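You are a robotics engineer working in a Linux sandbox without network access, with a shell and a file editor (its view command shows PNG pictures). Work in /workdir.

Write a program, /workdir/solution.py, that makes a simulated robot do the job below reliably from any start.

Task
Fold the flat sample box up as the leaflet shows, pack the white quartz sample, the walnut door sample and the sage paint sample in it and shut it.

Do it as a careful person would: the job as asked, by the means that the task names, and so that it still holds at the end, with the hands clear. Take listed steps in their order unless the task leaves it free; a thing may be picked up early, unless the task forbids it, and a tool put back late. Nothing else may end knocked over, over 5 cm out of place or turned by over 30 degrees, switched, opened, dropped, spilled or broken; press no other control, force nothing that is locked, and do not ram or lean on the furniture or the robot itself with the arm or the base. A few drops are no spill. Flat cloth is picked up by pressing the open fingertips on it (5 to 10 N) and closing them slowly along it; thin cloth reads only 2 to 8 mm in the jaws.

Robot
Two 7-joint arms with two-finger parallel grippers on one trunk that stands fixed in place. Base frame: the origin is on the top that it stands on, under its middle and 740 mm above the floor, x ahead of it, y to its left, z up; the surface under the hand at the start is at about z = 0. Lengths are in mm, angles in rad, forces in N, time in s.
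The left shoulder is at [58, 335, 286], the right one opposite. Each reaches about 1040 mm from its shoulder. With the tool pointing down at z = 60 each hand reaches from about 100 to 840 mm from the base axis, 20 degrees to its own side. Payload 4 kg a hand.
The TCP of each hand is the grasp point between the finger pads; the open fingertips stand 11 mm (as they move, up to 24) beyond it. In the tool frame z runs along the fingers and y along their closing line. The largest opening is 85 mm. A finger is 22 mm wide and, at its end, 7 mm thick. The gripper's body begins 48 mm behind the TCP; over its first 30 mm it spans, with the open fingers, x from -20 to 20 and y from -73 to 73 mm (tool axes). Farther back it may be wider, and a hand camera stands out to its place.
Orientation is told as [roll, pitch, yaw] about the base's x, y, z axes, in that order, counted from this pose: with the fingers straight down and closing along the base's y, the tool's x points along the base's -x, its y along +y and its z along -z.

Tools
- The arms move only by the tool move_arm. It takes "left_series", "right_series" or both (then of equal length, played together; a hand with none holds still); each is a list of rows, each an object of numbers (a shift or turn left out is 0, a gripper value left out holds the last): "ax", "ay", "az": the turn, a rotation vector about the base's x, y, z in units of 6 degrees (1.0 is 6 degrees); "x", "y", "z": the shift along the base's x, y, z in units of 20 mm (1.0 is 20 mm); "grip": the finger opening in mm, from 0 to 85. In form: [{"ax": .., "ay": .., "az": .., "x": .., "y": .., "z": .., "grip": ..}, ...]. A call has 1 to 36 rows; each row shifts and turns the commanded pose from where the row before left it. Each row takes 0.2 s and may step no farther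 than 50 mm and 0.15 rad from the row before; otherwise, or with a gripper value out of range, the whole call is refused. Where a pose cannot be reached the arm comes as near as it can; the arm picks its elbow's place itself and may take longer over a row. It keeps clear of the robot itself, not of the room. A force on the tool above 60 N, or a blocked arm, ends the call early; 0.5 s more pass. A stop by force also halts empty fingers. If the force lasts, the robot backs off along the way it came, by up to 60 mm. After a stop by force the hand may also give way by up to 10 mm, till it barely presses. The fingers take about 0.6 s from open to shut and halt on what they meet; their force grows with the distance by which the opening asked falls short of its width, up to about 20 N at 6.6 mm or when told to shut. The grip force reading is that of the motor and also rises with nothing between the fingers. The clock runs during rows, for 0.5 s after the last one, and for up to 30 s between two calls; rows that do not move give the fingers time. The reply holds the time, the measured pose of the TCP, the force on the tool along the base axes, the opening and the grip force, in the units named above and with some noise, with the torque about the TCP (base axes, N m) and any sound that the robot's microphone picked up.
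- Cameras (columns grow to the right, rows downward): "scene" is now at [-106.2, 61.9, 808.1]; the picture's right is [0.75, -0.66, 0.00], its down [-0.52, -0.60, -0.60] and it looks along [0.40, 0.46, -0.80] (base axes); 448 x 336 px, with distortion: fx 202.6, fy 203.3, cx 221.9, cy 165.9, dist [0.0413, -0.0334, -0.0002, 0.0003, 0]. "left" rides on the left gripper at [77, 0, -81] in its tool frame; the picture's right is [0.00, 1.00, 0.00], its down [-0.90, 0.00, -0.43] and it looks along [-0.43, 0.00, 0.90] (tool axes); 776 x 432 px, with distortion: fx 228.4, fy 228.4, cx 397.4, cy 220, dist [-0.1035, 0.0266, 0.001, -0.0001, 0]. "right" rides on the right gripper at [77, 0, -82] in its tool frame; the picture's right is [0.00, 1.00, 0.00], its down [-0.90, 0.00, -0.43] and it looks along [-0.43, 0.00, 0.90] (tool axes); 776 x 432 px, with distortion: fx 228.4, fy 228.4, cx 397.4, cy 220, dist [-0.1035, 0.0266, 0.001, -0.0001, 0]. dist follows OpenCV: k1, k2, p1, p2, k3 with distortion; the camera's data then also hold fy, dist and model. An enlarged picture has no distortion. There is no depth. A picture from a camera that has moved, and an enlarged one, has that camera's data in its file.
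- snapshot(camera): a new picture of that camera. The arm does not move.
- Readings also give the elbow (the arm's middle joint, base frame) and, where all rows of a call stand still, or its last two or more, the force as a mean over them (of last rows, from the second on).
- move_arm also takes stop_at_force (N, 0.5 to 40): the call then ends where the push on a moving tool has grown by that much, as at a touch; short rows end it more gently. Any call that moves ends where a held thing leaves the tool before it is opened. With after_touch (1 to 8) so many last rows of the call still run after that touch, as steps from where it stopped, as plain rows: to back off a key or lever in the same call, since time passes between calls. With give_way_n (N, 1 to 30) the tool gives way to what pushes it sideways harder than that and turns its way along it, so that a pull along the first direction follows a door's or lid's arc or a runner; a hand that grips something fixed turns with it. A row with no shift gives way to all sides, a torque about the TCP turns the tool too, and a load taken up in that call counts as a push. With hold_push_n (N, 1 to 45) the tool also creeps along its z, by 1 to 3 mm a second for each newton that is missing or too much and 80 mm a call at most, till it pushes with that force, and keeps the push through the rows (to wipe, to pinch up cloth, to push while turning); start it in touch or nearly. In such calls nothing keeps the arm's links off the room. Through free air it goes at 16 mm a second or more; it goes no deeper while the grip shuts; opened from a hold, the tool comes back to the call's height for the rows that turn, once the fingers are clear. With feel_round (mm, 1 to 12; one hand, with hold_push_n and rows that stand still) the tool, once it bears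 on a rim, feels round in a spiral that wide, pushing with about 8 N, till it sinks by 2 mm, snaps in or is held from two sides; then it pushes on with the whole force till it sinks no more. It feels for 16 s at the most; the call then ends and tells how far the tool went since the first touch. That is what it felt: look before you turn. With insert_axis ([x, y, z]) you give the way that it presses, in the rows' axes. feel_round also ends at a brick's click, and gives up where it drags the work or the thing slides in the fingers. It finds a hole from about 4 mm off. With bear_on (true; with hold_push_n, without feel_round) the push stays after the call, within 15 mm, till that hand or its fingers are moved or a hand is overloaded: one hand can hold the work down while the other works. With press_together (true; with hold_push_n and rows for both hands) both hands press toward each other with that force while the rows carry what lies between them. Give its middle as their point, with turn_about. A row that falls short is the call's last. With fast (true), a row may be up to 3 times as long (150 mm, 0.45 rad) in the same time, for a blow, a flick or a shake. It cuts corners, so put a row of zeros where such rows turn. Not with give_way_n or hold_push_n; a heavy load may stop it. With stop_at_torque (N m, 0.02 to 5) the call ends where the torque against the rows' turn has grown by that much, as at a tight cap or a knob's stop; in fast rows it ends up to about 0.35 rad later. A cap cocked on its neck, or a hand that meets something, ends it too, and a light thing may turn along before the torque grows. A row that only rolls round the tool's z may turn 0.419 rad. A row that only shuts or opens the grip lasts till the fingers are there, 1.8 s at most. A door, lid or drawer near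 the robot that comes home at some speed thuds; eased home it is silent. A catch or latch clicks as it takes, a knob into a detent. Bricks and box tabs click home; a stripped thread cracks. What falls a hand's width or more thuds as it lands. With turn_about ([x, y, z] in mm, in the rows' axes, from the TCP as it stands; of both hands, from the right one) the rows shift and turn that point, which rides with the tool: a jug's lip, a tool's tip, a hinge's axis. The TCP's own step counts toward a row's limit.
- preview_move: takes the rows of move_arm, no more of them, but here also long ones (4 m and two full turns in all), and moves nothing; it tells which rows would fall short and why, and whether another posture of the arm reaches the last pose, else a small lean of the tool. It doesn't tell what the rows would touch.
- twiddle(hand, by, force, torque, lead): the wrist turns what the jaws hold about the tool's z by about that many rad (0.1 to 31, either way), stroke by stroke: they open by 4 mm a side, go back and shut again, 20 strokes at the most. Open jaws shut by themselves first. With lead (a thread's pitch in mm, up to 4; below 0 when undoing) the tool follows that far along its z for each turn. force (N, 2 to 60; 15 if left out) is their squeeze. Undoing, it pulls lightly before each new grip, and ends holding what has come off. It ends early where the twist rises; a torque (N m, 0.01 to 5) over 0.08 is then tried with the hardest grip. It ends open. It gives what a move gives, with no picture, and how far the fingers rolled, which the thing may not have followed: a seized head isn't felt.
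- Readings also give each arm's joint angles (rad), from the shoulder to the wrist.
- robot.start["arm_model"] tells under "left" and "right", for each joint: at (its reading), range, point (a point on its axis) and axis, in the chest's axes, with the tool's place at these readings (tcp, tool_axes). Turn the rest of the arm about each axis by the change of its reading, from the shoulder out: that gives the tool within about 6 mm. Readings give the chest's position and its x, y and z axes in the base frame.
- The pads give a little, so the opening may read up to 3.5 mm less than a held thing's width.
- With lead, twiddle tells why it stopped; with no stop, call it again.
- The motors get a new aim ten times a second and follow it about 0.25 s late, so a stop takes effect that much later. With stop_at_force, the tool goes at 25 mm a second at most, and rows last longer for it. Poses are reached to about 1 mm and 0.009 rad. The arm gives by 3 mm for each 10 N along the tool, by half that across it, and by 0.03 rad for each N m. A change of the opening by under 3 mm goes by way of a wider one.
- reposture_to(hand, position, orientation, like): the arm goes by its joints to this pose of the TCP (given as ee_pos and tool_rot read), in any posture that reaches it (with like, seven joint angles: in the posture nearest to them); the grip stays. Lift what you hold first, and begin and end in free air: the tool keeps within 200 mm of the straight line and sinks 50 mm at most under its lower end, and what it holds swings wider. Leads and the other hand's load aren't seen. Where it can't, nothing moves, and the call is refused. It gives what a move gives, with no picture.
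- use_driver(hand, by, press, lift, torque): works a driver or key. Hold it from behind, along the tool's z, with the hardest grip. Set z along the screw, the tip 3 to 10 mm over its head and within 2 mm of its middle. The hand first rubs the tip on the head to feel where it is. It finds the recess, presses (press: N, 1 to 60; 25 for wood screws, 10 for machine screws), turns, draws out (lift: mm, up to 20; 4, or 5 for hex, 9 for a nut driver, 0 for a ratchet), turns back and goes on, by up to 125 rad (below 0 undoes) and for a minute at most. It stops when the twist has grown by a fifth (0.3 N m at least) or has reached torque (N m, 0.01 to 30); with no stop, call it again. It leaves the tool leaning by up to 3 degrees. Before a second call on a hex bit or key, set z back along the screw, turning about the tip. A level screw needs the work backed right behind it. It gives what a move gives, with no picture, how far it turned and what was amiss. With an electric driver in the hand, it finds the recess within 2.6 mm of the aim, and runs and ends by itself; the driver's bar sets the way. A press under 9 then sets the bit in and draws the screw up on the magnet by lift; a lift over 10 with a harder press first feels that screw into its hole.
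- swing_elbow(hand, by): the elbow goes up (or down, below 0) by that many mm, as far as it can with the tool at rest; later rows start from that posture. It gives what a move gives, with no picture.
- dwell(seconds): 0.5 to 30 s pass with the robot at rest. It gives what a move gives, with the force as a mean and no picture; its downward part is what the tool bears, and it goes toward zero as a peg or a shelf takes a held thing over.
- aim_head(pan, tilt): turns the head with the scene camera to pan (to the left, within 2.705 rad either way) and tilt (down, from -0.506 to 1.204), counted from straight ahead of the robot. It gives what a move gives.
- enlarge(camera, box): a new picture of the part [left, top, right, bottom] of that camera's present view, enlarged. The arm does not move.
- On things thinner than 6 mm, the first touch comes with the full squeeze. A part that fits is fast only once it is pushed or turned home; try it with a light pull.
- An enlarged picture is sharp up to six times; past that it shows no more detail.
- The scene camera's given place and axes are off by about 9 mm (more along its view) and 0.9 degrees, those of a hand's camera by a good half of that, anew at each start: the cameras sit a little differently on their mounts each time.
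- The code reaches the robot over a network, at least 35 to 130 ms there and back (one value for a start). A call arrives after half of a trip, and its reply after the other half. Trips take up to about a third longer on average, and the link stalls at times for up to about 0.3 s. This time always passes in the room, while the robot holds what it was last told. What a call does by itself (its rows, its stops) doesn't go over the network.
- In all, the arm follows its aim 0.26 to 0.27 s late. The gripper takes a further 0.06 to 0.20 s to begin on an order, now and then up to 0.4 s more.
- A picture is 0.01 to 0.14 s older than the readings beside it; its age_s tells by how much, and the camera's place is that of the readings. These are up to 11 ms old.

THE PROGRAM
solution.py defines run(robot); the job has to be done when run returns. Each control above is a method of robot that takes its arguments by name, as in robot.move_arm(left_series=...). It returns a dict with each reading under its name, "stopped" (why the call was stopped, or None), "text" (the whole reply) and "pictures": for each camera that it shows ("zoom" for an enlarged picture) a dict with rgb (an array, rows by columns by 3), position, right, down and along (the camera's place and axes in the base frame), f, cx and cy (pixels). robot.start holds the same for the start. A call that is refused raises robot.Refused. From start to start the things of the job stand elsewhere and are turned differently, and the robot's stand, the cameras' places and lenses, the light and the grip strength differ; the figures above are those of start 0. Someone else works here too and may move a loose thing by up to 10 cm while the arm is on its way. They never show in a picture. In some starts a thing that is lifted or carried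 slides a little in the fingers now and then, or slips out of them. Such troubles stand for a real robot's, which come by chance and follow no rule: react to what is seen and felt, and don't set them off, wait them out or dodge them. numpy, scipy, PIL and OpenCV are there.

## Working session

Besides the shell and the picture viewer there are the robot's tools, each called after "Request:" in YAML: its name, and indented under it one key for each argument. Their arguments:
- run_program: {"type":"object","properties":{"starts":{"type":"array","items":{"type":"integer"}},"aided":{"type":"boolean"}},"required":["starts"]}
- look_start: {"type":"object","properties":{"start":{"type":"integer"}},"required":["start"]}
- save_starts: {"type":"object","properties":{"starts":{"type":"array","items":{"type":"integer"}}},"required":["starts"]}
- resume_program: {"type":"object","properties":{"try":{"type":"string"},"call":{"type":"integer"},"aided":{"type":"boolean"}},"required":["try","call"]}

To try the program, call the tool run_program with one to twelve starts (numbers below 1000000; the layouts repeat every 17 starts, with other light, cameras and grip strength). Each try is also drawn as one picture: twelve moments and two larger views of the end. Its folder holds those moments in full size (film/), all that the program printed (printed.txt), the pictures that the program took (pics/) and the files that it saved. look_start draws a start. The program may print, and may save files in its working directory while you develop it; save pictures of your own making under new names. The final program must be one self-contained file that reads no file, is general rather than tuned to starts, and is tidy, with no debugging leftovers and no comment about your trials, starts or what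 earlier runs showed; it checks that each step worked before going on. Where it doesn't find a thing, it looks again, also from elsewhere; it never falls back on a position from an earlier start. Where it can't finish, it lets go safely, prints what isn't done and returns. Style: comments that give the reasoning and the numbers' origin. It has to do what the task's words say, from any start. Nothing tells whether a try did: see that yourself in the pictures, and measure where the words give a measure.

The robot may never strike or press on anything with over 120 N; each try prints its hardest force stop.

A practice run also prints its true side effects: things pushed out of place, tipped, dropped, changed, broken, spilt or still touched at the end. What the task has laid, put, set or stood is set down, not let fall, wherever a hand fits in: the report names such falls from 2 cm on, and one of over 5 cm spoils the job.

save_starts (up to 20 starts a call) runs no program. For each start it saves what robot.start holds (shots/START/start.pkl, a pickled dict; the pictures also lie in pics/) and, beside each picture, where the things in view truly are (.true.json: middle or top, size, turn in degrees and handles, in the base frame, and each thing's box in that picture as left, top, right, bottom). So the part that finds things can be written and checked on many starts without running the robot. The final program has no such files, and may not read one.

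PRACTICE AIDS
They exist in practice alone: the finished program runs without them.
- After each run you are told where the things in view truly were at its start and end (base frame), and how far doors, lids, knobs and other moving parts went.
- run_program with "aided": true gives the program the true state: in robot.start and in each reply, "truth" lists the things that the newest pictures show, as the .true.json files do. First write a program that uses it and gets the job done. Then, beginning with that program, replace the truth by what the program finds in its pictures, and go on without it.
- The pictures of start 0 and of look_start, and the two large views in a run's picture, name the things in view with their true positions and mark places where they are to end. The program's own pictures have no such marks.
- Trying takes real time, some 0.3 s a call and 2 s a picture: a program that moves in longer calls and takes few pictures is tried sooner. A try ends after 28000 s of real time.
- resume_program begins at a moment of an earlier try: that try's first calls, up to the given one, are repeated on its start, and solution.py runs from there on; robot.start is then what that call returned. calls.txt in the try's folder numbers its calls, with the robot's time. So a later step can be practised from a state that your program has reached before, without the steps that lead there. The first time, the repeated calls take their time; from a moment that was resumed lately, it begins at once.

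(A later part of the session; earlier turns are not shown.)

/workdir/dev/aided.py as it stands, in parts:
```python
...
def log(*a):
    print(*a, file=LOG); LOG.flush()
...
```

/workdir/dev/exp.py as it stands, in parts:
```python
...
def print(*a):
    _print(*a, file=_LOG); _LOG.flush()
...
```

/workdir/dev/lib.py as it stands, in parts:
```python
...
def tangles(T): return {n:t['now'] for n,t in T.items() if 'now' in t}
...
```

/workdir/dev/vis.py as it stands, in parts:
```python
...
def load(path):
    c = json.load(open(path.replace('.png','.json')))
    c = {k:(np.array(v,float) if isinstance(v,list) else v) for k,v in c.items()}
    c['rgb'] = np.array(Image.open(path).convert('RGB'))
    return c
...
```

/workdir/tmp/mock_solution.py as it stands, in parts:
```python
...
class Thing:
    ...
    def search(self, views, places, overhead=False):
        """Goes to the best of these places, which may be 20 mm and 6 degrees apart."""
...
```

Request:
run_program:
  starts: [57,58]
  aided: true

```text
start 57: the program ran to its end; ended at 902 s after 471 calls; force stops 0; side effects: none; picture: runs/066_start57/film.png
truly, at the start (base frame, mm): flat sample box middle [195.0, 233.0, 2.0], turned 133.0 degrees; white quartz sample middle [433.0, 568.0, 10.0], turned -107.0 degrees; flat sample box inside top [194.0, 232.0, 3.0], turned 133.0 degrees; walnut door sample middle [545.0, 510.0, 10.0], turned -173.0 degrees; sage paint sample middle [477.0, 319.0, 10.0], turned 21.0 degrees; sample box leaflet middle [344.0, -49.0, 133.0], turned -137.0 degrees; flat sample box left front ear middle [364.0, 232.0, 2.0], turned to -0.0 degrees (shut 90.0, open 0.0); flat sample box left side middle [275.0, 148.0, 2.0], turned to 0.0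 degrees (shut 90.0, open 0.0); flat sample box left back ear middle [187.0, 65.0, 2.0], turned to 0.0 degrees (shut 90.0, open 0.0); flat sample box front wall middle [284.0, 317.0, 2.0], turned to -0.0 degrees (shut 90.0, open 0.0); flat sample box wall top middle [305.0, 337.0, 2.0], turned to -0.0 degrees (shut 90.0, open 0.0); flat sample box inner wall middle [325.0, 357.0, 2.0], turned to 0.0 degrees (shut 90.0, open 0.0); flat sample box right front ear middle [204.0, 403.0, 2.0], turned to -0.0 degrees (shut 90.0, open 0.0); flat sample box back wall middle [106.0, 149.0, 2.0], turned to -0.0 degrees (shut 90.0, open 0.0)
truly, at the end (base frame, mm): flat sample box middle [360.0, 294.0, 2.0], turned 117.0 degrees; white quartz sample middle [433.0, 568.0, 10.0], turned -107.0 degrees; flat sample box inside top [358.0, 293.0, 3.0], turned 117.0 degrees; walnut door sample middle [523.0, 530.0, 10.0], turned -172.0 degrees; sage paint sample middle [723.0, 324.0, 10.0], turned 21.0 degrees; flat sample box wall top middle [444.0, 336.0, 52.0], turned to 92.6 degrees (shut 90.0, open 0.0); flat sample box inner wall middle [440.0, 334.0, 27.0], turned to 86.6 degrees (shut 90.0, open 0.0); flat sample box front wall middle [446.0, 337.0, 27.0], turned to 89.5 degrees (shut 90.0, open 0.0); flat sample box right side middle [319.0, 375.0, 27.0], turned to 91.4 degrees (shut 90.0, open 0.0); flat sample box left side middle [401.0, 212.0, 27.0], turned to 90.0 degrees (shut 90.0, open 0.0); flat sample box right back ear middle [247.0, 307.0, 26.0], turned to 86.8 degrees (shut 90.0, open 0.0); flat sample box left back ear middle [305.0, 196.0, 27.0], turned to 89.8 degrees (shut 90.0, open 0.0); flat sample box back wall middle [251.0, 239.0, 2.0], turned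 to -0.1 degrees (shut 90.0, open 0.0); flat sample box lid middle [146.0, 186.0, 2.0], turned to 0.1 degrees (shut 90.0, open 0.0); flat sample box right lid wing middle [95.0, 280.0, 2.0], turned to 0.1 degrees (shut 90.0, open 0.0); flat sample box left lid wing middle [191.0, 89.0, 2.0], turned to 0.1 degrees (shut 90.0, open 0.0)
truly, parts that move: flat sample box left front ear turns from 90 (shut) to 0 (open) degrees: -0 at the start, -77.5 to 146.3 on the way, 89.6 at the end; flat sample box left side turns from 90 (shut) to 0 (open) degrees: 0 at the start, 0 to 160.7 on the way, 90 at the end; flat sample box left back ear turns from 90 (shut) to 0 (open) degrees: 0 at the start, -77.5 to 154.8 on the way, 89.8 at the end; flat sample box front wall turns from 90 (shut) to 0 (open) degrees: -0 at the start, -0 to 90.5 on the way, 89.5 at the end; flat sample box wall top turns from 90 (shut) to 0 (open) degrees: -0 at the start, -0 to 97.5 on the way, 92.6 at the end; flat sample box inner wall turns from 90 (shut) to 0 (open) degrees: 0 at the start, 0 to 109.1 on the way, 86.6 at the end; flat sample box right front ear turns from 90 (shut) to 0 (open) degrees: -0 at the start, -77.7 to 157.7 on the way, 89.6 at the end; flat sample box back wall turns from 90 (shut) to 0 (open) degrees: -0 at the start, -0.3 to 0.3 on the way, -0.1 at the end
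The box is folded, packed and shut.

start 58: the program ran to its end; ended at 939 s after 494 calls; force stops 1, the hardest at 60 N; side effects: none; picture: runs/066_start58/film.png
truly, at the start (base frame, mm): flat sample box middle [268.0, 349.0, 2.0], turned 128.0 degrees; white quartz sample middle [459.0, 538.0, 10.0], turned 54.0 degrees; flat sample box inside top [266.0, 348.0, 3.0], turned 128.0 degrees; walnut door sample middle [350.0, 639.0, 10.0], turned -130.0 degrees; sage paint sample middle [638.0, 297.0, 10.0], turned -149.0 degrees; sample box leaflet middle [358.0, -58.0, 133.0], turned -142.0 degrees; flat sample box inner wall middle [409.0, 460.0, 2.0], turned to 0.0 degrees (shut 90.0, open 0.0); flat sample box wall top middle [387.0, 442.0, 2.0], turned to -0.0 degrees (shut 90.0, open 0.0); flat sample box left back ear middle [244.0, 182.0, 2.0], turned to 0.0 degrees (shut 90.0, open 0.0); flat sample box front wall middle [364.0, 425.0, 2.0], turned to -0.0 degrees (shut 90.0, open 0.0); flat sample box left side middle [340.0, 257.0, 2.0], turned to 0.0 degrees (shut 90.0, open 0.0); flat sample box right front ear middle [292.0, 517.0, 2.0], turned to -0.0 degrees (shut 90.0, open 0.0); flat sample box left front ear middle [436.0, 332.0, 2.0], turned to -0.0 degrees (shut 90.0, open 0.0); flat sample box left lid wing middle [142.0, 115.0, 2.0], turned to 0.0 degrees (shut 90.0, open 0.0); flat sample box back wall middle [171.0, 274.0, 2.0], turned to -0.0 degrees (shut 90.0, open 0.0); flat sample box right side middle [196.0, 442.0, 2.0], turned to 0.0 degrees (shut 90.0, open 0.0)
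truly, at the end (base frame, mm): flat sample box middle [281.0, 342.0, 2.0], turned -15.0 degrees; white quartz sample middle [724.0, 450.0, 10.0], turned 54.0 degrees; flat sample box inside top [281.0, 344.0, 3.0], turned -15.0 degrees; walnut door sample middle [576.0, 601.0, 10.0], turned -130.0 degrees; sage paint sample middle [727.0, 300.0, 10.0], turned -149.0 degrees; flat sample box wall top middle [256.0, 252.0, 53.0], turned to 90.4 degrees (shut 90.0, open 0.0); flat sample box front wall middle [255.0, 249.0, 27.0], turned to 89.4 degrees (shut 90.0, open 0.0); flat sample box inner wall middle [257.0, 256.0, 27.0], turned to 88.8 degrees (shut 90.0, open 0.0); flat sample box left side middle [193.0, 366.0, 27.0], turned to 91.3 degrees (shut 90.0, open 0.0); flat sample box right side middle [369.0, 318.0, 27.0], turned to 89.9 degrees (shut 90.0, open 0.0); flat sample box left back ear middle [245.0, 448.0, 27.0], turned to 91.3 degrees (shut 90.0, open 0.0); flat sample box right back ear middle [366.0, 415.0, 27.0], turned to 90.2 degrees (shut 90.0, open 0.0); flat sample box back wall middle [313.0, 460.0, 2.0], turned to -0.4 degrees (shut 90.0, open 0.0); sample box leaflet middle [358.0, -58.0, 133.0], turned -142.0 degrees; flat sample box lid middle [344.0, 573.0, 2.0], turned to 0.3 degrees (shut 90.0, open 0.0); flat sample box left lid wing middle [242.0, 604.0, 2.0], turned to 0.1 degrees (shut 90.0, open 0.0)
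truly, parts that move: flat sample box inner wall turns from 90 (shut) to 0 (open) degrees: 0 at the start, 0 to 108.6 on the way, 88.8 at the end; flat sample box wall top turns from 90 (shut) to 0 (open) degrees: -0 at the start, -0 to 97.6 on the way, 90.4 at the end; flat sample box left back ear turns from 90 (shut) to 0 (open) degrees: 0 at the start, -76.7 to 157.3 on the way, 91.3 at the end; flat sample box front wall turns from 90 (shut) to 0 (open) degrees: -0 at the start, -0 to 90.5 on the way, 89.4 at the end; flat sample box left side turns from 90 (shut) to 0 (open) degrees: 0 at the start, 0 to 160.5 on the way, 91.3 at the end; flat sample box right front ear turns from 90 (shut) to 0 (open) degrees: -0 at the start, -77.8 to 150.1 on the way, 89.6 at the end; flat sample box left front ear turns from 90 (shut) to 0 (open) degrees: -0 at the start, -76.7 to 153.5 on the way, 89.6 at the end; flat sample box left lid wing turns from 90 (shut) to 0 (open) degrees: 0 at the start, 0 to 0.1 on the way, 0.1 at the end
The box is folded, packed and shut.
```

```bash
cd /workdir; for k in 57 58; do sed -n '/^way/,/==/p' runs/066_start$k/log.txt | sed -E 's/ oF=[-0-9,]+//'| cut -c1-120;  sed -n '/== roll/,$p' runs/066_start$k/log.txt | sed -E 's/ oF=[-0-9,]+//' | cut -c1-140; done
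```

```text
way ((0, 0), 240, 27, 0)
  147 look 1 err [ 2.2 -0.4  0.3]  box=195,233,43t0 WH=433,568,-107z10 WA=545,510,-173z10 SA=477,319,21z10
  147 start l tip=-2,0,83 e=0,0,0 F=0,0,0 w=0 
  154 o0 f5 down l tip=1,0,7 e=0,0,0 F=-2,-2,6 w=0 bw=0 fw=0 box=195,234,43t0
  156 moved l tip=26,0,8 e=0,0,0 F=-1,0,3 w=0 rfe=0 box=200,239,43t0
  158 moved l tip=3,2,8 e=0,0,0 F=2,0,7 w=0 lfe=0 box=190,233,43t0
  160 moved l tip=1,25,8 e=0,0,0 F=0,0,3 w=0 box=187,235,44t0
  162 moved l tip=2,4,8 e=0,0,0 F=0,3,8 w=0 box=196,229,43t0
  168 o0 f15 down l tip=0,-1,7 e=0,0,0 F=-3,-2,15 w=0 
  170 moved l tip=24,-1,7 e=0,0,0 F=-5,-1,13 w=0 box=206,240,43t0
  172 moved l tip=5,2,7 e=0,0,0 F=8,-2,18 w=0 wt=0 box=196,234,43t0
  175 moved l tip=0,23,7 e=0,0,0 F=-1,-5,11 w=0 box=186,241,43t0
  177 moved l tip=2,5,7 e=0,0,0 F=-2,5,19 w=0 box=195,235,43t0
  183 o80 f5 down l tip=0,-2,8 e=0,0,0 F=0,0,5 w=81 
  185 moved l tip=25,-2,8 e=0,0,0 F=-2,-1,3 w=81 box=201,242,43t0
  188 moved l tip=2,-1,8 e=0,0,0 F=2,1,5 w=82 box=193,232,43t0
  190 moved l tip=0,22,8 e=0,0,0 F=-2,-1,3 w=81 box=187,237,43t0
  192 moved l tip=2,3,8 e=0,0,0 F=2,3,10 w=82 box=197,226,43t0
  194 turned l tip=0,1,8 e=0,0,0 F=1,2,8 w=81 box=198,223,43t0
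  196 turned l tip=1,-2,8 e=0,0,0 F=0,-1,3 w=81 
  202 o80 f15 down l tip=-1,-4,7 e=0,0,0 F=-2,-4,14 w=84 
  204 moved l tip=23,-2,7 e=0,0,0 F=-5,-2,12 w=85 box=210,237,42t0
  206 moved l tip=5,2,7 e=0,0,0 F=8,1,20 w=84 box=204,232,42t0
  208 moved l tip=0,22,6 e=0,0,0 F=0,-3,11 w=83 box=191,240,43t0
  211 moved l tip=2,7,5 e=0,0,0 F=-1,7,19 w=86 box=200,231,42t0
  213 turned l tip=1,6,3 e=0,0,0 F=-2,5,17 w=87 box=204,228,43t0
  216 turned l tip=4,4,1 e=0,0,0 F=3,2,16 w=87 
  237 == crease right side call 122 cpu 20
  736 == roll front wall call 379 cpu 58
  736 score -inf
  740 slide [402.2 321.1   4.4] [362.2 301.1  26.9] 8 1
  752 look 1 err [ 0.9 -1.5 -0.4]  fw=33 box=400,315,4t0
  759 gripped l tip=-1,-94,25 e=-1,-1,0 F=0,0,0 w=3 ls=90 box=400,311,3t0
  761 slid l tip=-2,-97,25 e=0,-2,0 F=0,-1,-1 w=3 lid=0 box=363,298,27t0
  764 look 1 err [ 1.1 -2.5 -0.3] fw+4 box=363,299,27t0
  781 look 1 err [ 1.1 -0.3 -0.1]  
  788 bear r tip=-1,0,8 e=0,0,0 F=-1,-1,30 w=0 bw=0
  796 look 1 err [ 0.9 -0.7 -0. ]  rfe=91
  796 way left (0, 0, -1)
  799 r2 119,25,30,43 l tip=196,0,36 e=0,0,0 F=1,0,-1 w=42 fw=40 lfe=86 ls=89
  800 r3 100,47,30,43 l tip=177,1,58 e=0,0,1 F=1,0,0 w=42 fw=54 iw=2 lfe=87 wt=3
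  802 r4 74,61,30,43 l tip=152,1,72 e=0,1,1 F=2,0,0 w=42 fw=69 iw=4 lfe=88 wt=4
  803 r5 46,66,30,43 l tip=125,0,80 e=0,0,0 F=1,0,0 w=42 fw=85 lfe=89 wt=5
  804 r6 25,63,30,43 l tip=103,1,74 e=0,1,0 F=3,1,3 w=44 fw=90 iw=11 lfe=90 wt=14
  805 r7 12,54,30,43 l tip=91,1,65 e=1,1,0 F=4,2,3 w=44 iw=13 wt=36
  807 r8 6,41,30,49 l tip=81,1,53 e=0,1,0 F=2,2,4 w=50 iw=12 wt=60
  808 r9 4,31,30,49 l tip=79,0,45 e=0,0,1 F=2,3,6 w=51 iw=18 wt=70
  809 r10 2,22,30,46 l tip=77,-1,33 e=-1,-1,-1 F=1,0,4 w=46 iw=30 rs=91 wt=77
  811 r11 2,22,22,40 l tip=79,-1,28 e=-1,-1,-1 F=-1,2,3 w=41 iw=29 wt=91
  812 r12 2,22,15,33 l tip=81,-2,26 e=-1,-1,0 F=0,-2,4 w=34 fw=89 iw=35 ls=90 wt=97
  814 r13 2,15,10,30 l tip=82,0,18 e=-1,0,0 F=-2,0,4 w=31 iw=48 wt=98
  819 settled l tip=82,1,6 e=-2,-1,-3 F=-4,-3,-2 w=32 iw=57 rfe=90 wt=97
  824 squeezed l tip=92,0,6 e=-1,0,-2 F=-2,2,2 w=9 fw=90 iw=109 wt=72
  825 eased l tip=93,0,6 e=0,0,-2 F=0,-1,0 w=14 iw=102 wt=77
  826 risen l tip=94,0,22 e=1,0,-2 F=0,0,0 w=14 iw=101 wt=78
  827 regripped l tip=93,0,21 e=0,0,-3 F=0,0,0 w=10 wt=79
      HEARD 829 heard: click, click
  829 dragged l tip=93,0,17 e=0,-1,9 F=-8,3,28 w=10 iw=100 wt=81
  831 eased l tip=93,0,18 e=0,-1,9 F=0,-1,0 w=14 iw=98
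  833 risen l tip=93,0,22 e=0,-1,-2 F=0,0,0 w=14 
  834 regripped l tip=93,0,22 e=0,-1,-2 F=-2,0,0 w=9 iw=99 wt=82
  836 dragged l tip=93,-1,18 e=0,-1,10 F=-6,4,28 w=9 iw=97 wt=83
  838 opened l tip=93,-1,19 e=0,-1,10 F=0,0,1 w=26 iw=96
  856 look 4 err [ 0.7 -1.  -0.1] wt-9 iw-5 
  856 done l tip=96,-49,298 e=0,0,0 F=0,0,0 w=85 
  856 == seat front wall call 452 cpu 68
  856 score 79.8
  888 look 1 err [-0.9 -0.5 -0.3] wt-9 iw-5 box=361,294,27t0
  888 way left (0, 0, -1)
  896 seated l tip=92,-1,53 e=0,0,0 F=0,0,31 w=0 iw=87 lid=0 wt=93
  897 look 1 err [-0.2 -1.5 -0.3]  box=360,294,27t0
  897 done l tip=87,4,73 e=0,0,0 F=0,0,0 w=0 
END 898.0 
way ((0, 0), 300, 14, 0)
  117 look 1 err [ 0.4  0.9 -0.1]  box=268,349,38t0 WH=459,538,54z10 WA=350,639,-130z10 SA=638,297,-149z10
  117 start l tip=3,2,82 e=0,0,0 F=0,0,0 w=0 
  123 o0 f5 down l tip=-2,-2,5 e=0,0,0 F=0,0,3 w=0 bw=0 fw=0 lfe=0
  126 moved l tip=21,-1,5 e=0,0,0 F=-3,0,6 w=0 rfe=0 box=272,353,38t0
  128 moved l tip=-2,-2,5 e=0,0,0 F=2,0,3 w=0 box=267,348,38t0
  130 moved l tip=-3,23,5 e=0,0,0 F=0,0,7 w=0 box=263,354,39t0
  132 moved l tip=-2,-1,5 e=0,0,0 F=0,3,7 w=0 box=270,343,38t0
  138 o0 f15 down l tip=-1,-2,5 e=0,0,0 F=0,-4,14 w=0 
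  140 moved l tip=19,1,5 e=0,0,0 F=-7,-1,15 w=0 iw=0 wt=0 box=277,351,38t0 WH=461,539,54z10
  142 moved l tip=2,-2,5 e=0,0,0 F=5,0,10 w=0 box=270,344,38t0
  145 moved l tip=-1,22,5 e=0,0,0 F=1,-5,12 w=0 box=262,354,38t0
  147 moved l tip=-3,4,5 e=0,0,0 F=-1,7,19 w=0 box=267,344,38t0
  153 o80 f5 down l tip=-1,-1,6 e=0,0,0 F=1,0,6 w=80 
  156 moved l tip=22,1,5 e=0,0,0 F=-4,0,6 w=80 box=277,351,38t0
  158 moved l tip=0,0,6 e=0,0,0 F=2,-1,4 w=80 box=270,346,38t0
  160 moved l tip=-2,25,6 e=0,0,0 F=0,-2,4 w=80 box=264,354,39t0
  162 moved l tip=-2,2,6 e=0,0,0 F=-1,3,7 w=80 box=275,342,38t0
  164 turned l tip=-2,-1,6 e=0,0,0 F=0,-2,4 w=80 
  166 turned l tip=0,-1,6 e=0,0,0 F=1,0,6 w=80 
  172 o80 f15 down l tip=-1,-2,5 e=0,0,0 F=2,0,15 w=82 
      HEARD 173 stopped in row 4 (left hand): the force on the tool passed its limit at 60 N (the readings are from afte
  173 moved l tip=6,-1,5 e=0,0,0 F=0,-1,3 w=80 box=279,344,38t0
  176 moved l tip=-18,-1,5 e=0,0,0 F=4,1,13 w=82 box=270,338,38t0
  178 moved l tip=-21,23,4 e=0,0,0 F=0,-3,12 w=82 box=256,351,38t0
  180 moved l tip=-23,3,1 e=0,0,0 F=0,5,15 w=84 box=265,339,38t0
  182 turned l tip=-24,1,-1 e=0,0,0 F=-4,1,12 w=83 
  184 turned l tip=-23,2,-6 e=0,0,0 F=-1,0,12 w=84 
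  193 == crease right side call 105 cpu 16
  804 == roll front wall call 419 cpu 61
  804 score 52.6
  810 look 1 err [-0.1 -0.8 -0.1]  box=282,346,-105t0
  817 bear l tip=-2,0,7 e=0,0,0 F=0,1,41 w=0 
  825 look 1 err [ 1.  -0.3 -0.1]  
  825 way right (0, 0, -1)
  828 r2 118,27,30,43 r tip=196,1,38 e=0,1,0 F=1,0,0 w=44 fw=41
  830 r3 98,48,30,43 r tip=176,1,59 e=1,1,0 F=0,0,0 w=44 fw=55 iw=2 wt=2
  831 r4 72,62,30,43 r tip=151,0,72 e=0,0,0 F=1,0,0 w=44 fw=70 iw=4 wt=4
  832 r5 44,66,30,43 r tip=123,0,79 e=1,0,1 F=1,0,-1 w=43 fw=86 lfe=90 rfe=89 wt=5
  834 r6 25,63,30,43 r tip=103,1,75 e=0,1,1 F=2,0,2 w=44 fw=90 iw=10 rfe=90 wt=13
  835 r7 12,54,30,43 r tip=91,0,67 e=1,0,2 F=3,-1,3 w=44 iw=13 wt=33
  836 r8 6,41,30,49 r tip=81,0,55 e=0,0,2 F=3,1,4 w=51 wt=55
  837 r9 4,31,30,49 r tip=78,0,47 e=-1,0,3 F=1,0,6 w=51 iw=14 wt=69
  838 r10 2,22,30,46 r tip=78,0,37 e=-1,0,3 F=1,0,4 w=49 iw=30 wt=72
  840 r11 2,22,22,40 r tip=78,0,32 e=-2,0,2 F=0,1,4 w=40 iw=24 ls=91 wt=91
  842 r12 2,22,15,33 r tip=80,0,29 e=-1,0,3 F=-1,1,4 w=34 fw=89 iw=30 wt=97
      HEARD 843 stopped in row 2 (right hand): the held thing left the tool; the commanded pose is now the measured one
  845 r13 2,15,10,30 r tip=84,0,18 e=1,0,1 F=-2,1,5 w=31 iw=50 wt=98
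  847 settled r tip=83,0,5 e=0,2,0 F=-3,1,2 w=30 iw=59 wt=97
  856 squeezed r tip=92,0,5 e=0,0,-1 F=-6,0,1 w=9 fw=90 iw=107 wt=73
  858 eased r tip=93,0,5 e=0,0,0 F=0,2,0 w=14 iw=103 wt=76
  859 risen r tip=94,0,19 e=1,0,-3 F=-4,0,-2 w=14 iw=101 wt=78
  860 regripped r tip=93,0,20 e=0,0,-2 F=-5,-1,0 w=10 wt=79
  862 dragged r tip=93,0,20 e=-1,0,14 F=6,1,23 w=10 iw=102
  863 eased r tip=93,0,20 e=0,0,14 F=-1,1,0 w=14 iw=100
  865 risen r tip=94,1,20 e=1,1,-2 F=-1,0,0 w=14 iw=99 wt=80
  866 regripped r tip=92,1,20 e=-1,1,-2 F=-4,1,-1 w=9 iw=101
  868 dragged r tip=92,0,20 e=-1,1,14 F=5,0,23 w=9 
  869 opened r tip=92,0,21 e=-1,0,15 F=-1,-1,0 w=26 iw=99
  906 look 4 err [ 0.3 -1.3 -0.1] iw-5 
  906 done r tip=84,2,176 e=0,0,0 F=1,0,0 w=85 
  906 == seat front wall call 474 cpu 67
  906 score 81.1
  926 look 1 err [-1.5 -0.6 -0.3] iw-5 box=281,346,-105t0
  926 way right (0, 0, -1)
      HEARD 929 heard: click, click
  933 seated r tip=92,0,53 e=0,0,0 F=-1,-1,30 w=0 iw=89 wt=90
  934 look 1 err [-0.9 -0.6 -0.5]  fw=89 box=281,342,-105t0
  934 done r tip=96,0,63 e=0,0,0 F=0,0,0 w=0 
END 935.5 
```

```bash
cd /workdir; cat > /tmp/a.py <<'EOF'
from dev.lib import *
import re
for f in sorted(glob.glob('/workdir/runs/06[346]_start*/log.txt')):
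    s=open(f).read()
    m=re.search(r'\n *(\d+) (rolled|r13) .*',s)
    if not m: continue
    t=float(m.group(1)); run,k=f.split('/')[-2].split('_start'); D=load(run,k)
    d=[d for d in D if d['time']<t][-1]; A=tangles(d['truth']); way=re.findall(r'way (.*)',s[:m.start()])[-1]
    stand=[tangles(d['truth']) for d in D if d['tag']=='==' and d['state']['todo'][0][0]=='stand']
    print(run,k,[A.get(n) for n in ('left side','right side','left front ear','right front ear')],way,re.findall(r'(?:iw|wt)=\d+',m.group(0)),'before stand',[a.get(n) for a,n in zip(stand,('right side','left side'))])
EOF
dev/py /tmp/a.py
```

```text
063 30 [91.4, 89.7, 89.6, 89.5] right (0, 0, -1) ['iw=42', 'wt=98'] before stand [84.9, 79.3]
063 36 [86.6, 89.7, 86.5, 87.0] left (0, 0, -1) ['iw=49', 'wt=98'] before stand [76.5, 75.6]Traceback (most recent call last):
  File "/tmp/a.py", line 7, in <module>
    t=float(m.group(1)); run,k=f.split('/')[-2].split('_start'); D=load(run,k)
                                                                   ~~~~^^^^^^^
  File "/workdir/dev/lib.py", line 19, in load
    with open(f'/workdir/runs/{run}_start{k}/data.pkl','rb') as f:
         ~~~~^^^^^^^^^^^^^^^^^^^^^^^^^^^^^^^^^^^^^^^^^^^^^^^
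FileNotFoundError: [Errno 2] No such file or directory: '/workdir/runs/063_start37/data.pkl'
```

```bash
cd /workdir; wc -l dev/src/*.py; cat dev/build.sh; cat dev/src/70_job.py
```

```text
   116 dev/src/10_geometry.py
   160 dev/src/20_arm.py
   111 dev/src/30_box.py
   413 dev/src/40_plan.py
   476 dev/src/45_strokes.py
   214 dev/src/50_motion.py
   368 dev/src/55_view.py
   299 dev/src/60_eyes.py
   668 dev/src/65_crew.py
   367 dev/src/70_job.py
  3192 total
#!/bin/bash
# usage: build.sh [extra dev files...]
cd /workdir; cat dev/src/*.py "$@" > solution.py; python3 -m py_compile solution.py


# --------------------------------------------------------------------------- the job

CREASE_FORCE = 25.0
SEAT_FORCE = 30.0
LIFT_ANGLE = 50.0  # lifted this far, a panel stays up by 20 degrees


class Job(Crew):
    def __init__(self, robot):
        super().__init__(robot)
        self.todo = list(STEPS)
        self.tried = []  # the ways in which the present step has been tried
        self.shunned = []  # places of the box in which it was out of reach

    def stroke(self, hand, poses, **options):
        """Moves through poses given in the box's frame."""
        self.hands.must_move(hand, *self.in_room(poses), **options)

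    # ---- folding

    def lift_edge(self, name, hand, choice):
        """Gets a panel that lies flat off the table, by friction on its edge; tells how far it rose.

        The fingertips find the table and then the edge, press toward the crease and rise. The
        arm bends by a centimetre under that push, so each move is set by the force that it feels.
        """
        hands, edge = self.hands, lifting_stroke(name, *choice)
        length, force, turned = panel_length(name), edge_force(name), placed(self.seen.place)[0]
        out = turned @ edge.out
        self.stroke(hand, edge.poses([(length + 18, HOVER), (length + 18, 12)]), step=30.0)
        if not hands.shift(hand, -18 * UP, step=3.0, stop_at_force=3.0):
            raise Trouble("the fingertips did not find the table")
        hands.shift(hand, -7 * out, step=9.0)
        if not hands.shift(hand, -30 * out, step=3.0, stop_at_force=min(6.0, 0.7 * force)):
            return 0.0
        self.note("edge", hand)
        start = to = hands.pose(hand)[0]
        stride, wanted, risen, second = max(9.0, length / 11), -force * out + UP, 0.0, edge.opening
        for _ in range(16):
            aim = hands.aim[hand][0]
            by = to - hands.pose(hand)[0] + hands.give(hand) @ (wanted + hands.force(hand))
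            hands.must_move(hand, [aim + by / 2] + [aim + by] * 3)
            self.note("lift", hand)
            if second and (hands.pose(hand)[0] - start)[2] > 12:
                start, second = start + self.change_fingers(hand, edge, choice[1]), False
                force *= 0.7
                self.note("changed", hand)
            at, felt = hands.pose(hand)[0], hands.force(hand)
            height, inward = (at - start)[2], (start - at) @ out
            if height < 4 and inward > 12 or hands.force(self.holder)[2] < 10:
                raise Trouble("the box slides away under the holding hand")
            angle = np.arcsin(np.clip(height / length, 0, 0.9))
            radial = np.cos(angle) * out + np.sin(angle) * UP
            push = felt @ radial
            if height > 4 and (push < min(2, force / 4) or inward > 0.5 * length):
                break
            risen = np.degrees(angle)
            if risen > LIFT_ANGLE:
                break
            ahead = angle + (stride if height > 4 else 4 if push > 0.75 * force else 0) / length
            to = at + length * (np.cos(ahead) * out + np.sin(ahead) * UP - radial)
            wanted = -force * radial + (push * radial - felt if height > 4 else 2 * UP)
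        hands.must_move(hand, [at + 3 * radial, start + 16 * out + (height + 4) * UP], step=12.0)
        self.note("released", hand)
        return risen

    def change_fingers(self, hand, edge, lean):
        """Passes a lifted edge from the finger in front to the other; tells how the TCP shifted.

        The first finger has only its corner on the edge, which slips off as the long flap bows.
        The second is put a centimetre lower before it comes forward, so its side takes the edge.
        """
        turned, sign = placed(self.seen.place)[0], int(np.sign(lean))
        P, R = [self.hands.aim[hand][0]], [self.hands.aim[hand][1]]
        first, second = edge.corners[::sign] @ edge.R
        for corner, swing in ((first, turn(turned @ turn(UP, STRIDE_YAW * sign) @ edge.out, lean)),
                              (first, turn(UP, -STRIDE_YAW * sign)), (second, turn(UP, -3 * sign))):
            P.append(P[-1] + (np.eye(3) - swing) @ R[-1] @ corner)
            R.append(swing @ R[-1])
        self.hands.must_move(hand, P[1:] + P[-1:] * 2, np.array(R[1:] + R[-1:] * 2), angle=0.05)
        return P[-1] - P[0]

    def fold_flat_panel(self, name, hand, choice):
        edge = EdgeStroke(name, *choice)
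        length = panel_length(name)
        points = push_points(length, DEEPEST[kind_of(name)])
        # Leaning against the push to come, the holding hand adds its friction to the table's.
        self.hold_down(0.22 * self.hands.force(self.holder)[2] * placed(self.seen.place)[0] @ edge.out)
        # From 35 degrees a panel springs back to 14, and from there on it can be pushed up.
        if (self.seen.angles.get(name, 0) < 14
                and not any(self.lift_edge(name, hand, choice) > 35 + 9 * (name in ROLL) for _ in range(2))):
            raise Trouble("its edge slips off the fingertips")
        self.stroke(hand, edge.poses([(points[0][0], 12), points[0]]), step=15.0)
        self.stroke(hand, edge.poses(points), step=7.0)
        self.note("deepest", hand)
        if name == "lid flap":
            self.hands.wait(hand, 24)
            self.note("creased", hand)
        elif name not in ROLL:
            self.hands.bear_down(hand, CREASE_FORCE, 24)
            self.note("creased", hand)
        x, z = points[-1]
        self.stroke(hand, edge.poses([(x + 12, z + 30), (x + 30, HOVER + 30)] if x < 0 else
                                     [(length, z - 15), (length + 10, HOVER + 10)]), step=20.0)

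    def fold_ear(self, name, hand, choice):
        angles = self.seen.angles
        sweep = np.linspace(angles.get(name, 0) - 22, DEEPEST["ear"], 14)
        P, R, opening = ear_path(name, angles, sweep, *choice)
        self.stroke(hand, (P[:2], R[:2], opening[:2]), step=20.0)
        self.stroke(hand, (P[2:-1], R[2:-1], opening[2:-1]), step=12.0, stop_at_force=14.0)
        self.hands.wait(hand, 24)
        self.note("deepest", hand)
        P, R, opening = ear_path(name, angles, [120, 90], *choice)
        self.stroke(hand, (P[1:], R[1:], opening[1:]), step=20.0)

    def stand_side(self, name, hand, choice):
        P, R, opening = self.in_room(stand_path(name, *choice))
        self.hands.must_move(hand, P[:2], R[:2], 0, step=25.0)
        self.hands.must_move(hand, P[2], step=8.0)
        self.note("pushed", hand)
        self.hands.must_move(hand, P[3:], step=20.0)

    def pinch_and_lift(self, hand, poses, back):
        """The jaws come down, shut, lift, wait for the crease to set, and leave by the last poses."""
        hands = self.hands
        P, R, opening = self.in_room(poses)
        hands.work(hand, P[:2], R[:2], opening[:2], step=20.0)
        hands.work(hand, P[2:3], R[2:3], opening[2:3])
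        hands.wait(hand, 2)
        self.note("pinched", hand)
        hands.work(hand, P[3:-back], R[3:-back], opening[3:-back], step=10.0)
        hands.wait(hand, 20)
        self.note("raised", hand)
        hands.work(hand, P[-back:], R[-back:], opening[-back:], step=14.0)

    def lift_lid(self, name, hand, choice):
        self.pinch_and_lift(hand, lift_path(*choice), 2)

    def roll_front(self, name, hand, choice):
        hands = self.hands
        P, R, opening = self.in_room(jaw_poses(name, roll_lines(self.seen.angles), *choice))
        hands.work(hand, P[:2], R[:2], opening[:2], step=20.0)
        hands.work(hand, P[2:-3], R[2:-3], opening[2:-3], step=8.0, angle=0.07)
        self.note("rolled", hand)
        for _ in range(3):
            hands.work(hand, P[-3:-2], R[-3:-2], opening[-3:-2], step=8.0, angle=0.07)
            hands.settle(hand, P[-3])
            self.note("settled", hand)
            hands.work(hand, P[-2:-1] + (hands.aim[hand][0] - P[-3]) * UP, R[-2:-1], opening[-2:-1], step=4.0)
            hands.set_grip(hand, 0)
            hands.wait(hand, 12)
            self.note("squeezed", hand)
            shut = hands.width(hand) < 13
            hands.set_grip(hand, 26)
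            if shut:
                break
        hands.work(hand, P[-1:], R[-1:], opening[-1:], step=20.0)

    def seat_tabs(self, name, hand, choice):
        hands = self.hands
        P, R, _ = self.in_room(seat_path(*choice))
        hands.must_move(hand, [P[0], P[1] + 8 * UP], R[0], 0, step=20.0)
        hands.move(hand, P[1] - 3 * UP, step=3.0, stop_at_force=4.0)
        hands.bear_down(hand, SEAT_FORCE, 15)
        self.note("seated", hand)
        hands.must_move(hand, P[0], step=15.0)

    def stand_lid(self, name, hand, choice):
        edge = EdgeStroke(name, *choice)
        rise, back = upright_points(lid_slope(self.seen.angles))
        self.stroke(hand, edge.poses(rise[:2]), step=25.0)
        self.stroke(hand, edge.poses(rise[2:]), step=14.0)
        self.hands.wait(hand, 25)
        self.note("held", hand)
        self.stroke(hand, edge.poses(back), step=25.0)

    def shut_lid(self, name, hand, choice):
        hands = self.hands

        def poses(lines):
            return self.in_room(jaw_poses("back wall", lines, *choice))

        lines = shut_lines(lid_slope(self.seen.angles))
        hands.work(hand, *poses(lines[:2]), step=25.0)
        for k in range(2, len(lines), 3):
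            hands.work(hand, *poses(lines[k:k + 3]), step=14.0)
            self.note(f"lid {k}", hand)
            if np.linalg.norm(hands.force(hand)) > 8:
                raise Trouble("the lid is stuck")
        for slope, opening in ((TUCK_SLOPE, 65), (164, 59)):
            hands.work(hand, *poses([shut_line(slope, opening)] * 4))
            self.note(f"squeezed {opening}", hand)
            if not hands.glide(hand, *poses([shut_line(TUCKED_SLOPE, opening)]), step=2.5,
                               stop_at_force=5.0):
                break
        else:
            raise Trouble("its flap does not go in")
        self.note("lowered", hand)
        hands.glide(hand, *poses([shut_line(a, opening) for a in (175, SHUT_SLOPE)]), step=2.5,
                    stop_at_force=10.0)
        hands.wait(hand, 28)
        self.note("pressed", hand)
        hands.move(hand, hands.aim[hand][0] + np.outer([10, 90], UP), step=20.0)

    def pack(self, name):
        """Carries a sample to its berth; by way of a handier spot if no grasp suits both ends."""
        def packed():
            goal = outside(self.seen.place, BERTHS[name])
            return any(self.carry(name, hand, goal, CARD, low)
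                       for low in (True, False) for hand in self.takers(name))

        if not packed() and not self.in_box(self.seen.loose[name]):
            scores = {hand: self.ease(pack_step(name, self.seen.angles, [hand])) for hand in HANDS}
            if max(scores.values()) < FAIR_SCORE:
                raise OutOfReach("no hand reaches into the box")
            self.bring_near(name, max(scores, key=scores.get))
            if name in self.missing:
                raise Moved(f"the {name} is not where it was put")
            if not packed():
                raise OutOfReach("no hand can take it to the box")
        self.tried.append(None)

    # ---- step by step

    def coming_steps(self, count):
        """The next steps, each with the box as the one before leaves it."""
        angles, steps = self.seen.angles, []
        for kind, name in self.todo[:count]:
            steps.append(pack_step(name, angles, self.takers(name) or HANDS) if kind == "pack"
                         else make_step(kind, name, angles))
            angles = after(kind, name, angles)
        return steps

    def ease(self, step):
        score = step.score(self.arms, self.seen.place, self.seen.room, MARGIN)
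        return -np.inf if score is None else score

    def attempt(self):
        """Tries the next step once, and slides the box to a better place first if need be."""
        seen, (step,) = self.seen, self.coming_steps(1)
        stuck = any(misplacement(seen.place, place) < 25 for place in self.shunned)
        self.trace("score", self.ease(step))
        if stuck or self.todo[0][0] != "pack" and self.ease(step) < FAIR_SCORE - 8:
            if standing_walls(seen.angles):
                self.shift_box(self.coming_steps(9), self.shunned)
            elif self.todo[1][0] == "crease" and (stuck or self.ease(make_step(*self.todo[1], seen.angles)) > self.ease(step)):
                self.todo[:2] = self.todo[1::-1]  # either side may come first, and gives a hold
            (step,) = self.coming_steps(1)
        kind, name = self.todo[0]
        if kind == "pack":
            return self.pack(name)
        # A way's last choice only turns the hand round; else what has failed is tried differently.
        step.work.cost += [8 * sum(way[:-1] == choice[:-1] for way in self.tried) for choice in step.work.choices]
        for _, _, way, *_ in step.pairs(self.arms, seen.place, seen.room.solids)[:1]:
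            low = step.work.balls[way].reshape(-1, 3)
            self.clear(on_places(np.vstack([low[low[:, 2] < 45], step.points]), seen.place), seen.place)
        hand, choice = self.take_places(step)
        self.trace("way", hand, choice)
        self.tried.append(choice)
        {"crease": self.fold_flat_panel, "ear": self.fold_ear, "stand": self.stand_side,
         "roll": self.roll_front, "seat": self.seat_tabs, "lift": self.lift_lid,
         "upright": self.stand_lid, "shut": self.shut_lid}[kind](name, hand, choice)
        seen.box.angles = after(kind, name, seen.angles)
        if kind == "seat" and self.hands.clicks >= 2:  # locked, the tray is square
            seen.angles.update(dict.fromkeys(ROLL + EARS[::2] + [side + " side" for side in SIDES], 90))
            self.look(hand)
        else:
            self.look(hand, outcomes(kind, name, seen.angles))
        self.note("done", hand)

    def has_worked(self):
        """Whether the next step is done. The pictures give a fold to some 4 degrees, so one that
        more tries do not better may be that much less each time."""
        (kind, name), seen = self.todo[0], self.seen
        if not self.tried or name in self.missing:
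            return False
        if kind != "pack":
            return shortfall(kind, name, seen.angles) < 4 * (len(self.tried) - 1) * (kind != "shut")
        spot = inside(seen.place, seen.loose[name])
        spot[2] = BERTHS[name][2] + wrap(spot[2] - BERTHS[name][2], 180)
        if misplacement(spot, BERTHS[name]) > 4 + 5 * len(self.tried):
            return False
        seen.packed[name] = spot
        del seen.loose[name]
        return True

    def finish_step(self):
        """Does the next step. After a mishap it looks what has come of it, and tries again."""
        self.tried, self.shunned, self.sought = [], [], set()
        patience, trouble = 4.0, None
        while patience > 0:
            try:
                if trouble:
                    self.back_off()
                    if self.tried and self.todo[0][0] != "pack":
                        self.look(HANDS[0], outcomes(*self.todo[0], self.seen.angles))
                self.find_missing()
                if trouble and self.has_worked():
                    return
                trouble = None
                self.attempt()
                if self.has_worked():
                    return
                self.trace("falls short")
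                patience -= 1
            except Trouble as error:
                self.trace("TROUBLE", error)
                trouble = error
                patience -= 0.4 if isinstance(error, Moved) else 0.6 if isinstance(error, OutOfReach) else 1
                self.shunned += [self.seen.place.copy()] * isinstance(error, OutOfReach)
        raise trouble or Trouble("it does not stay as it should")

    def fold_and_pack(self):
        self.survey()
        rolls = 0
        while self.todo:
            self.trace("==", *self.todo[0])
            self.finish_step()
            kind, name = self.todo.pop(0)
            rolls += kind == "roll"
            if kind == "seat" and self.hands.clicks < 2:
                if rolls < 3:
                    self.todo[:0] = [("roll", name), ("seat", name)]
                else:
                    print("The front wall's two tabs were not heard to click home.")

    def lower_load(self, hand):
        """Lowers a sample till it bears on something; where nothing is there, nearer to the box."""
        for _ in range(6):
            P = self.hands.pose(hand)[0]
            if self.hands.move(hand, P * [1, 1, 0] + 8 * UP, step=5.0, stop_at_force=4.0):
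                return
            P[2] = 50
            self.hands.move(hand, [P, P + 70 * unit((self.seen.place - P) * [1, 1, 0])], step=15.0)

    def back_off(self):
        """The hands set down what they carry, open a little and rise clear of the box."""
        hands, lid_moves = self.hands, bool(self.todo) and self.todo[0][0] in ("upright", "shut")
        for hand in sorted(HANDS, key=lambda h: h == self.holder):
            hands.aim[hand] = hands.pose(hand)
            if hand == self.carrier and self.holds_sample(hand):
                self.lower_load(hand)
            if 1 < hands.width(hand) < 60:
                hands.set_grip(hand, hands.width(hand) + 12)
            P, R = hands.pose(hand)
            rise = (LID_REACH + 50 if lid_moves and hand != self.holder else HOVER) - (P + TIP * R[:, 2])[2]
            if hand == self.holder:
                self.let_go()
            elif rise > 5:
                hands.move(hand, P + rise * UP, step=15.0)
        self.carrier = None


def run(robot):
    job = Job(robot)
    try:
        job.fold_and_pack()
        print("The box is folded, packed and shut.")
    except Trouble as trouble:
        print(f"Gave up: {trouble}. Not done: " + ", ".join(" ".join(step) for step in job.todo) + ".")
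    try:
        job.back_off()
    except Trouble as trouble:
        print(f"The hands may not be clear of the box: {trouble}.")
```

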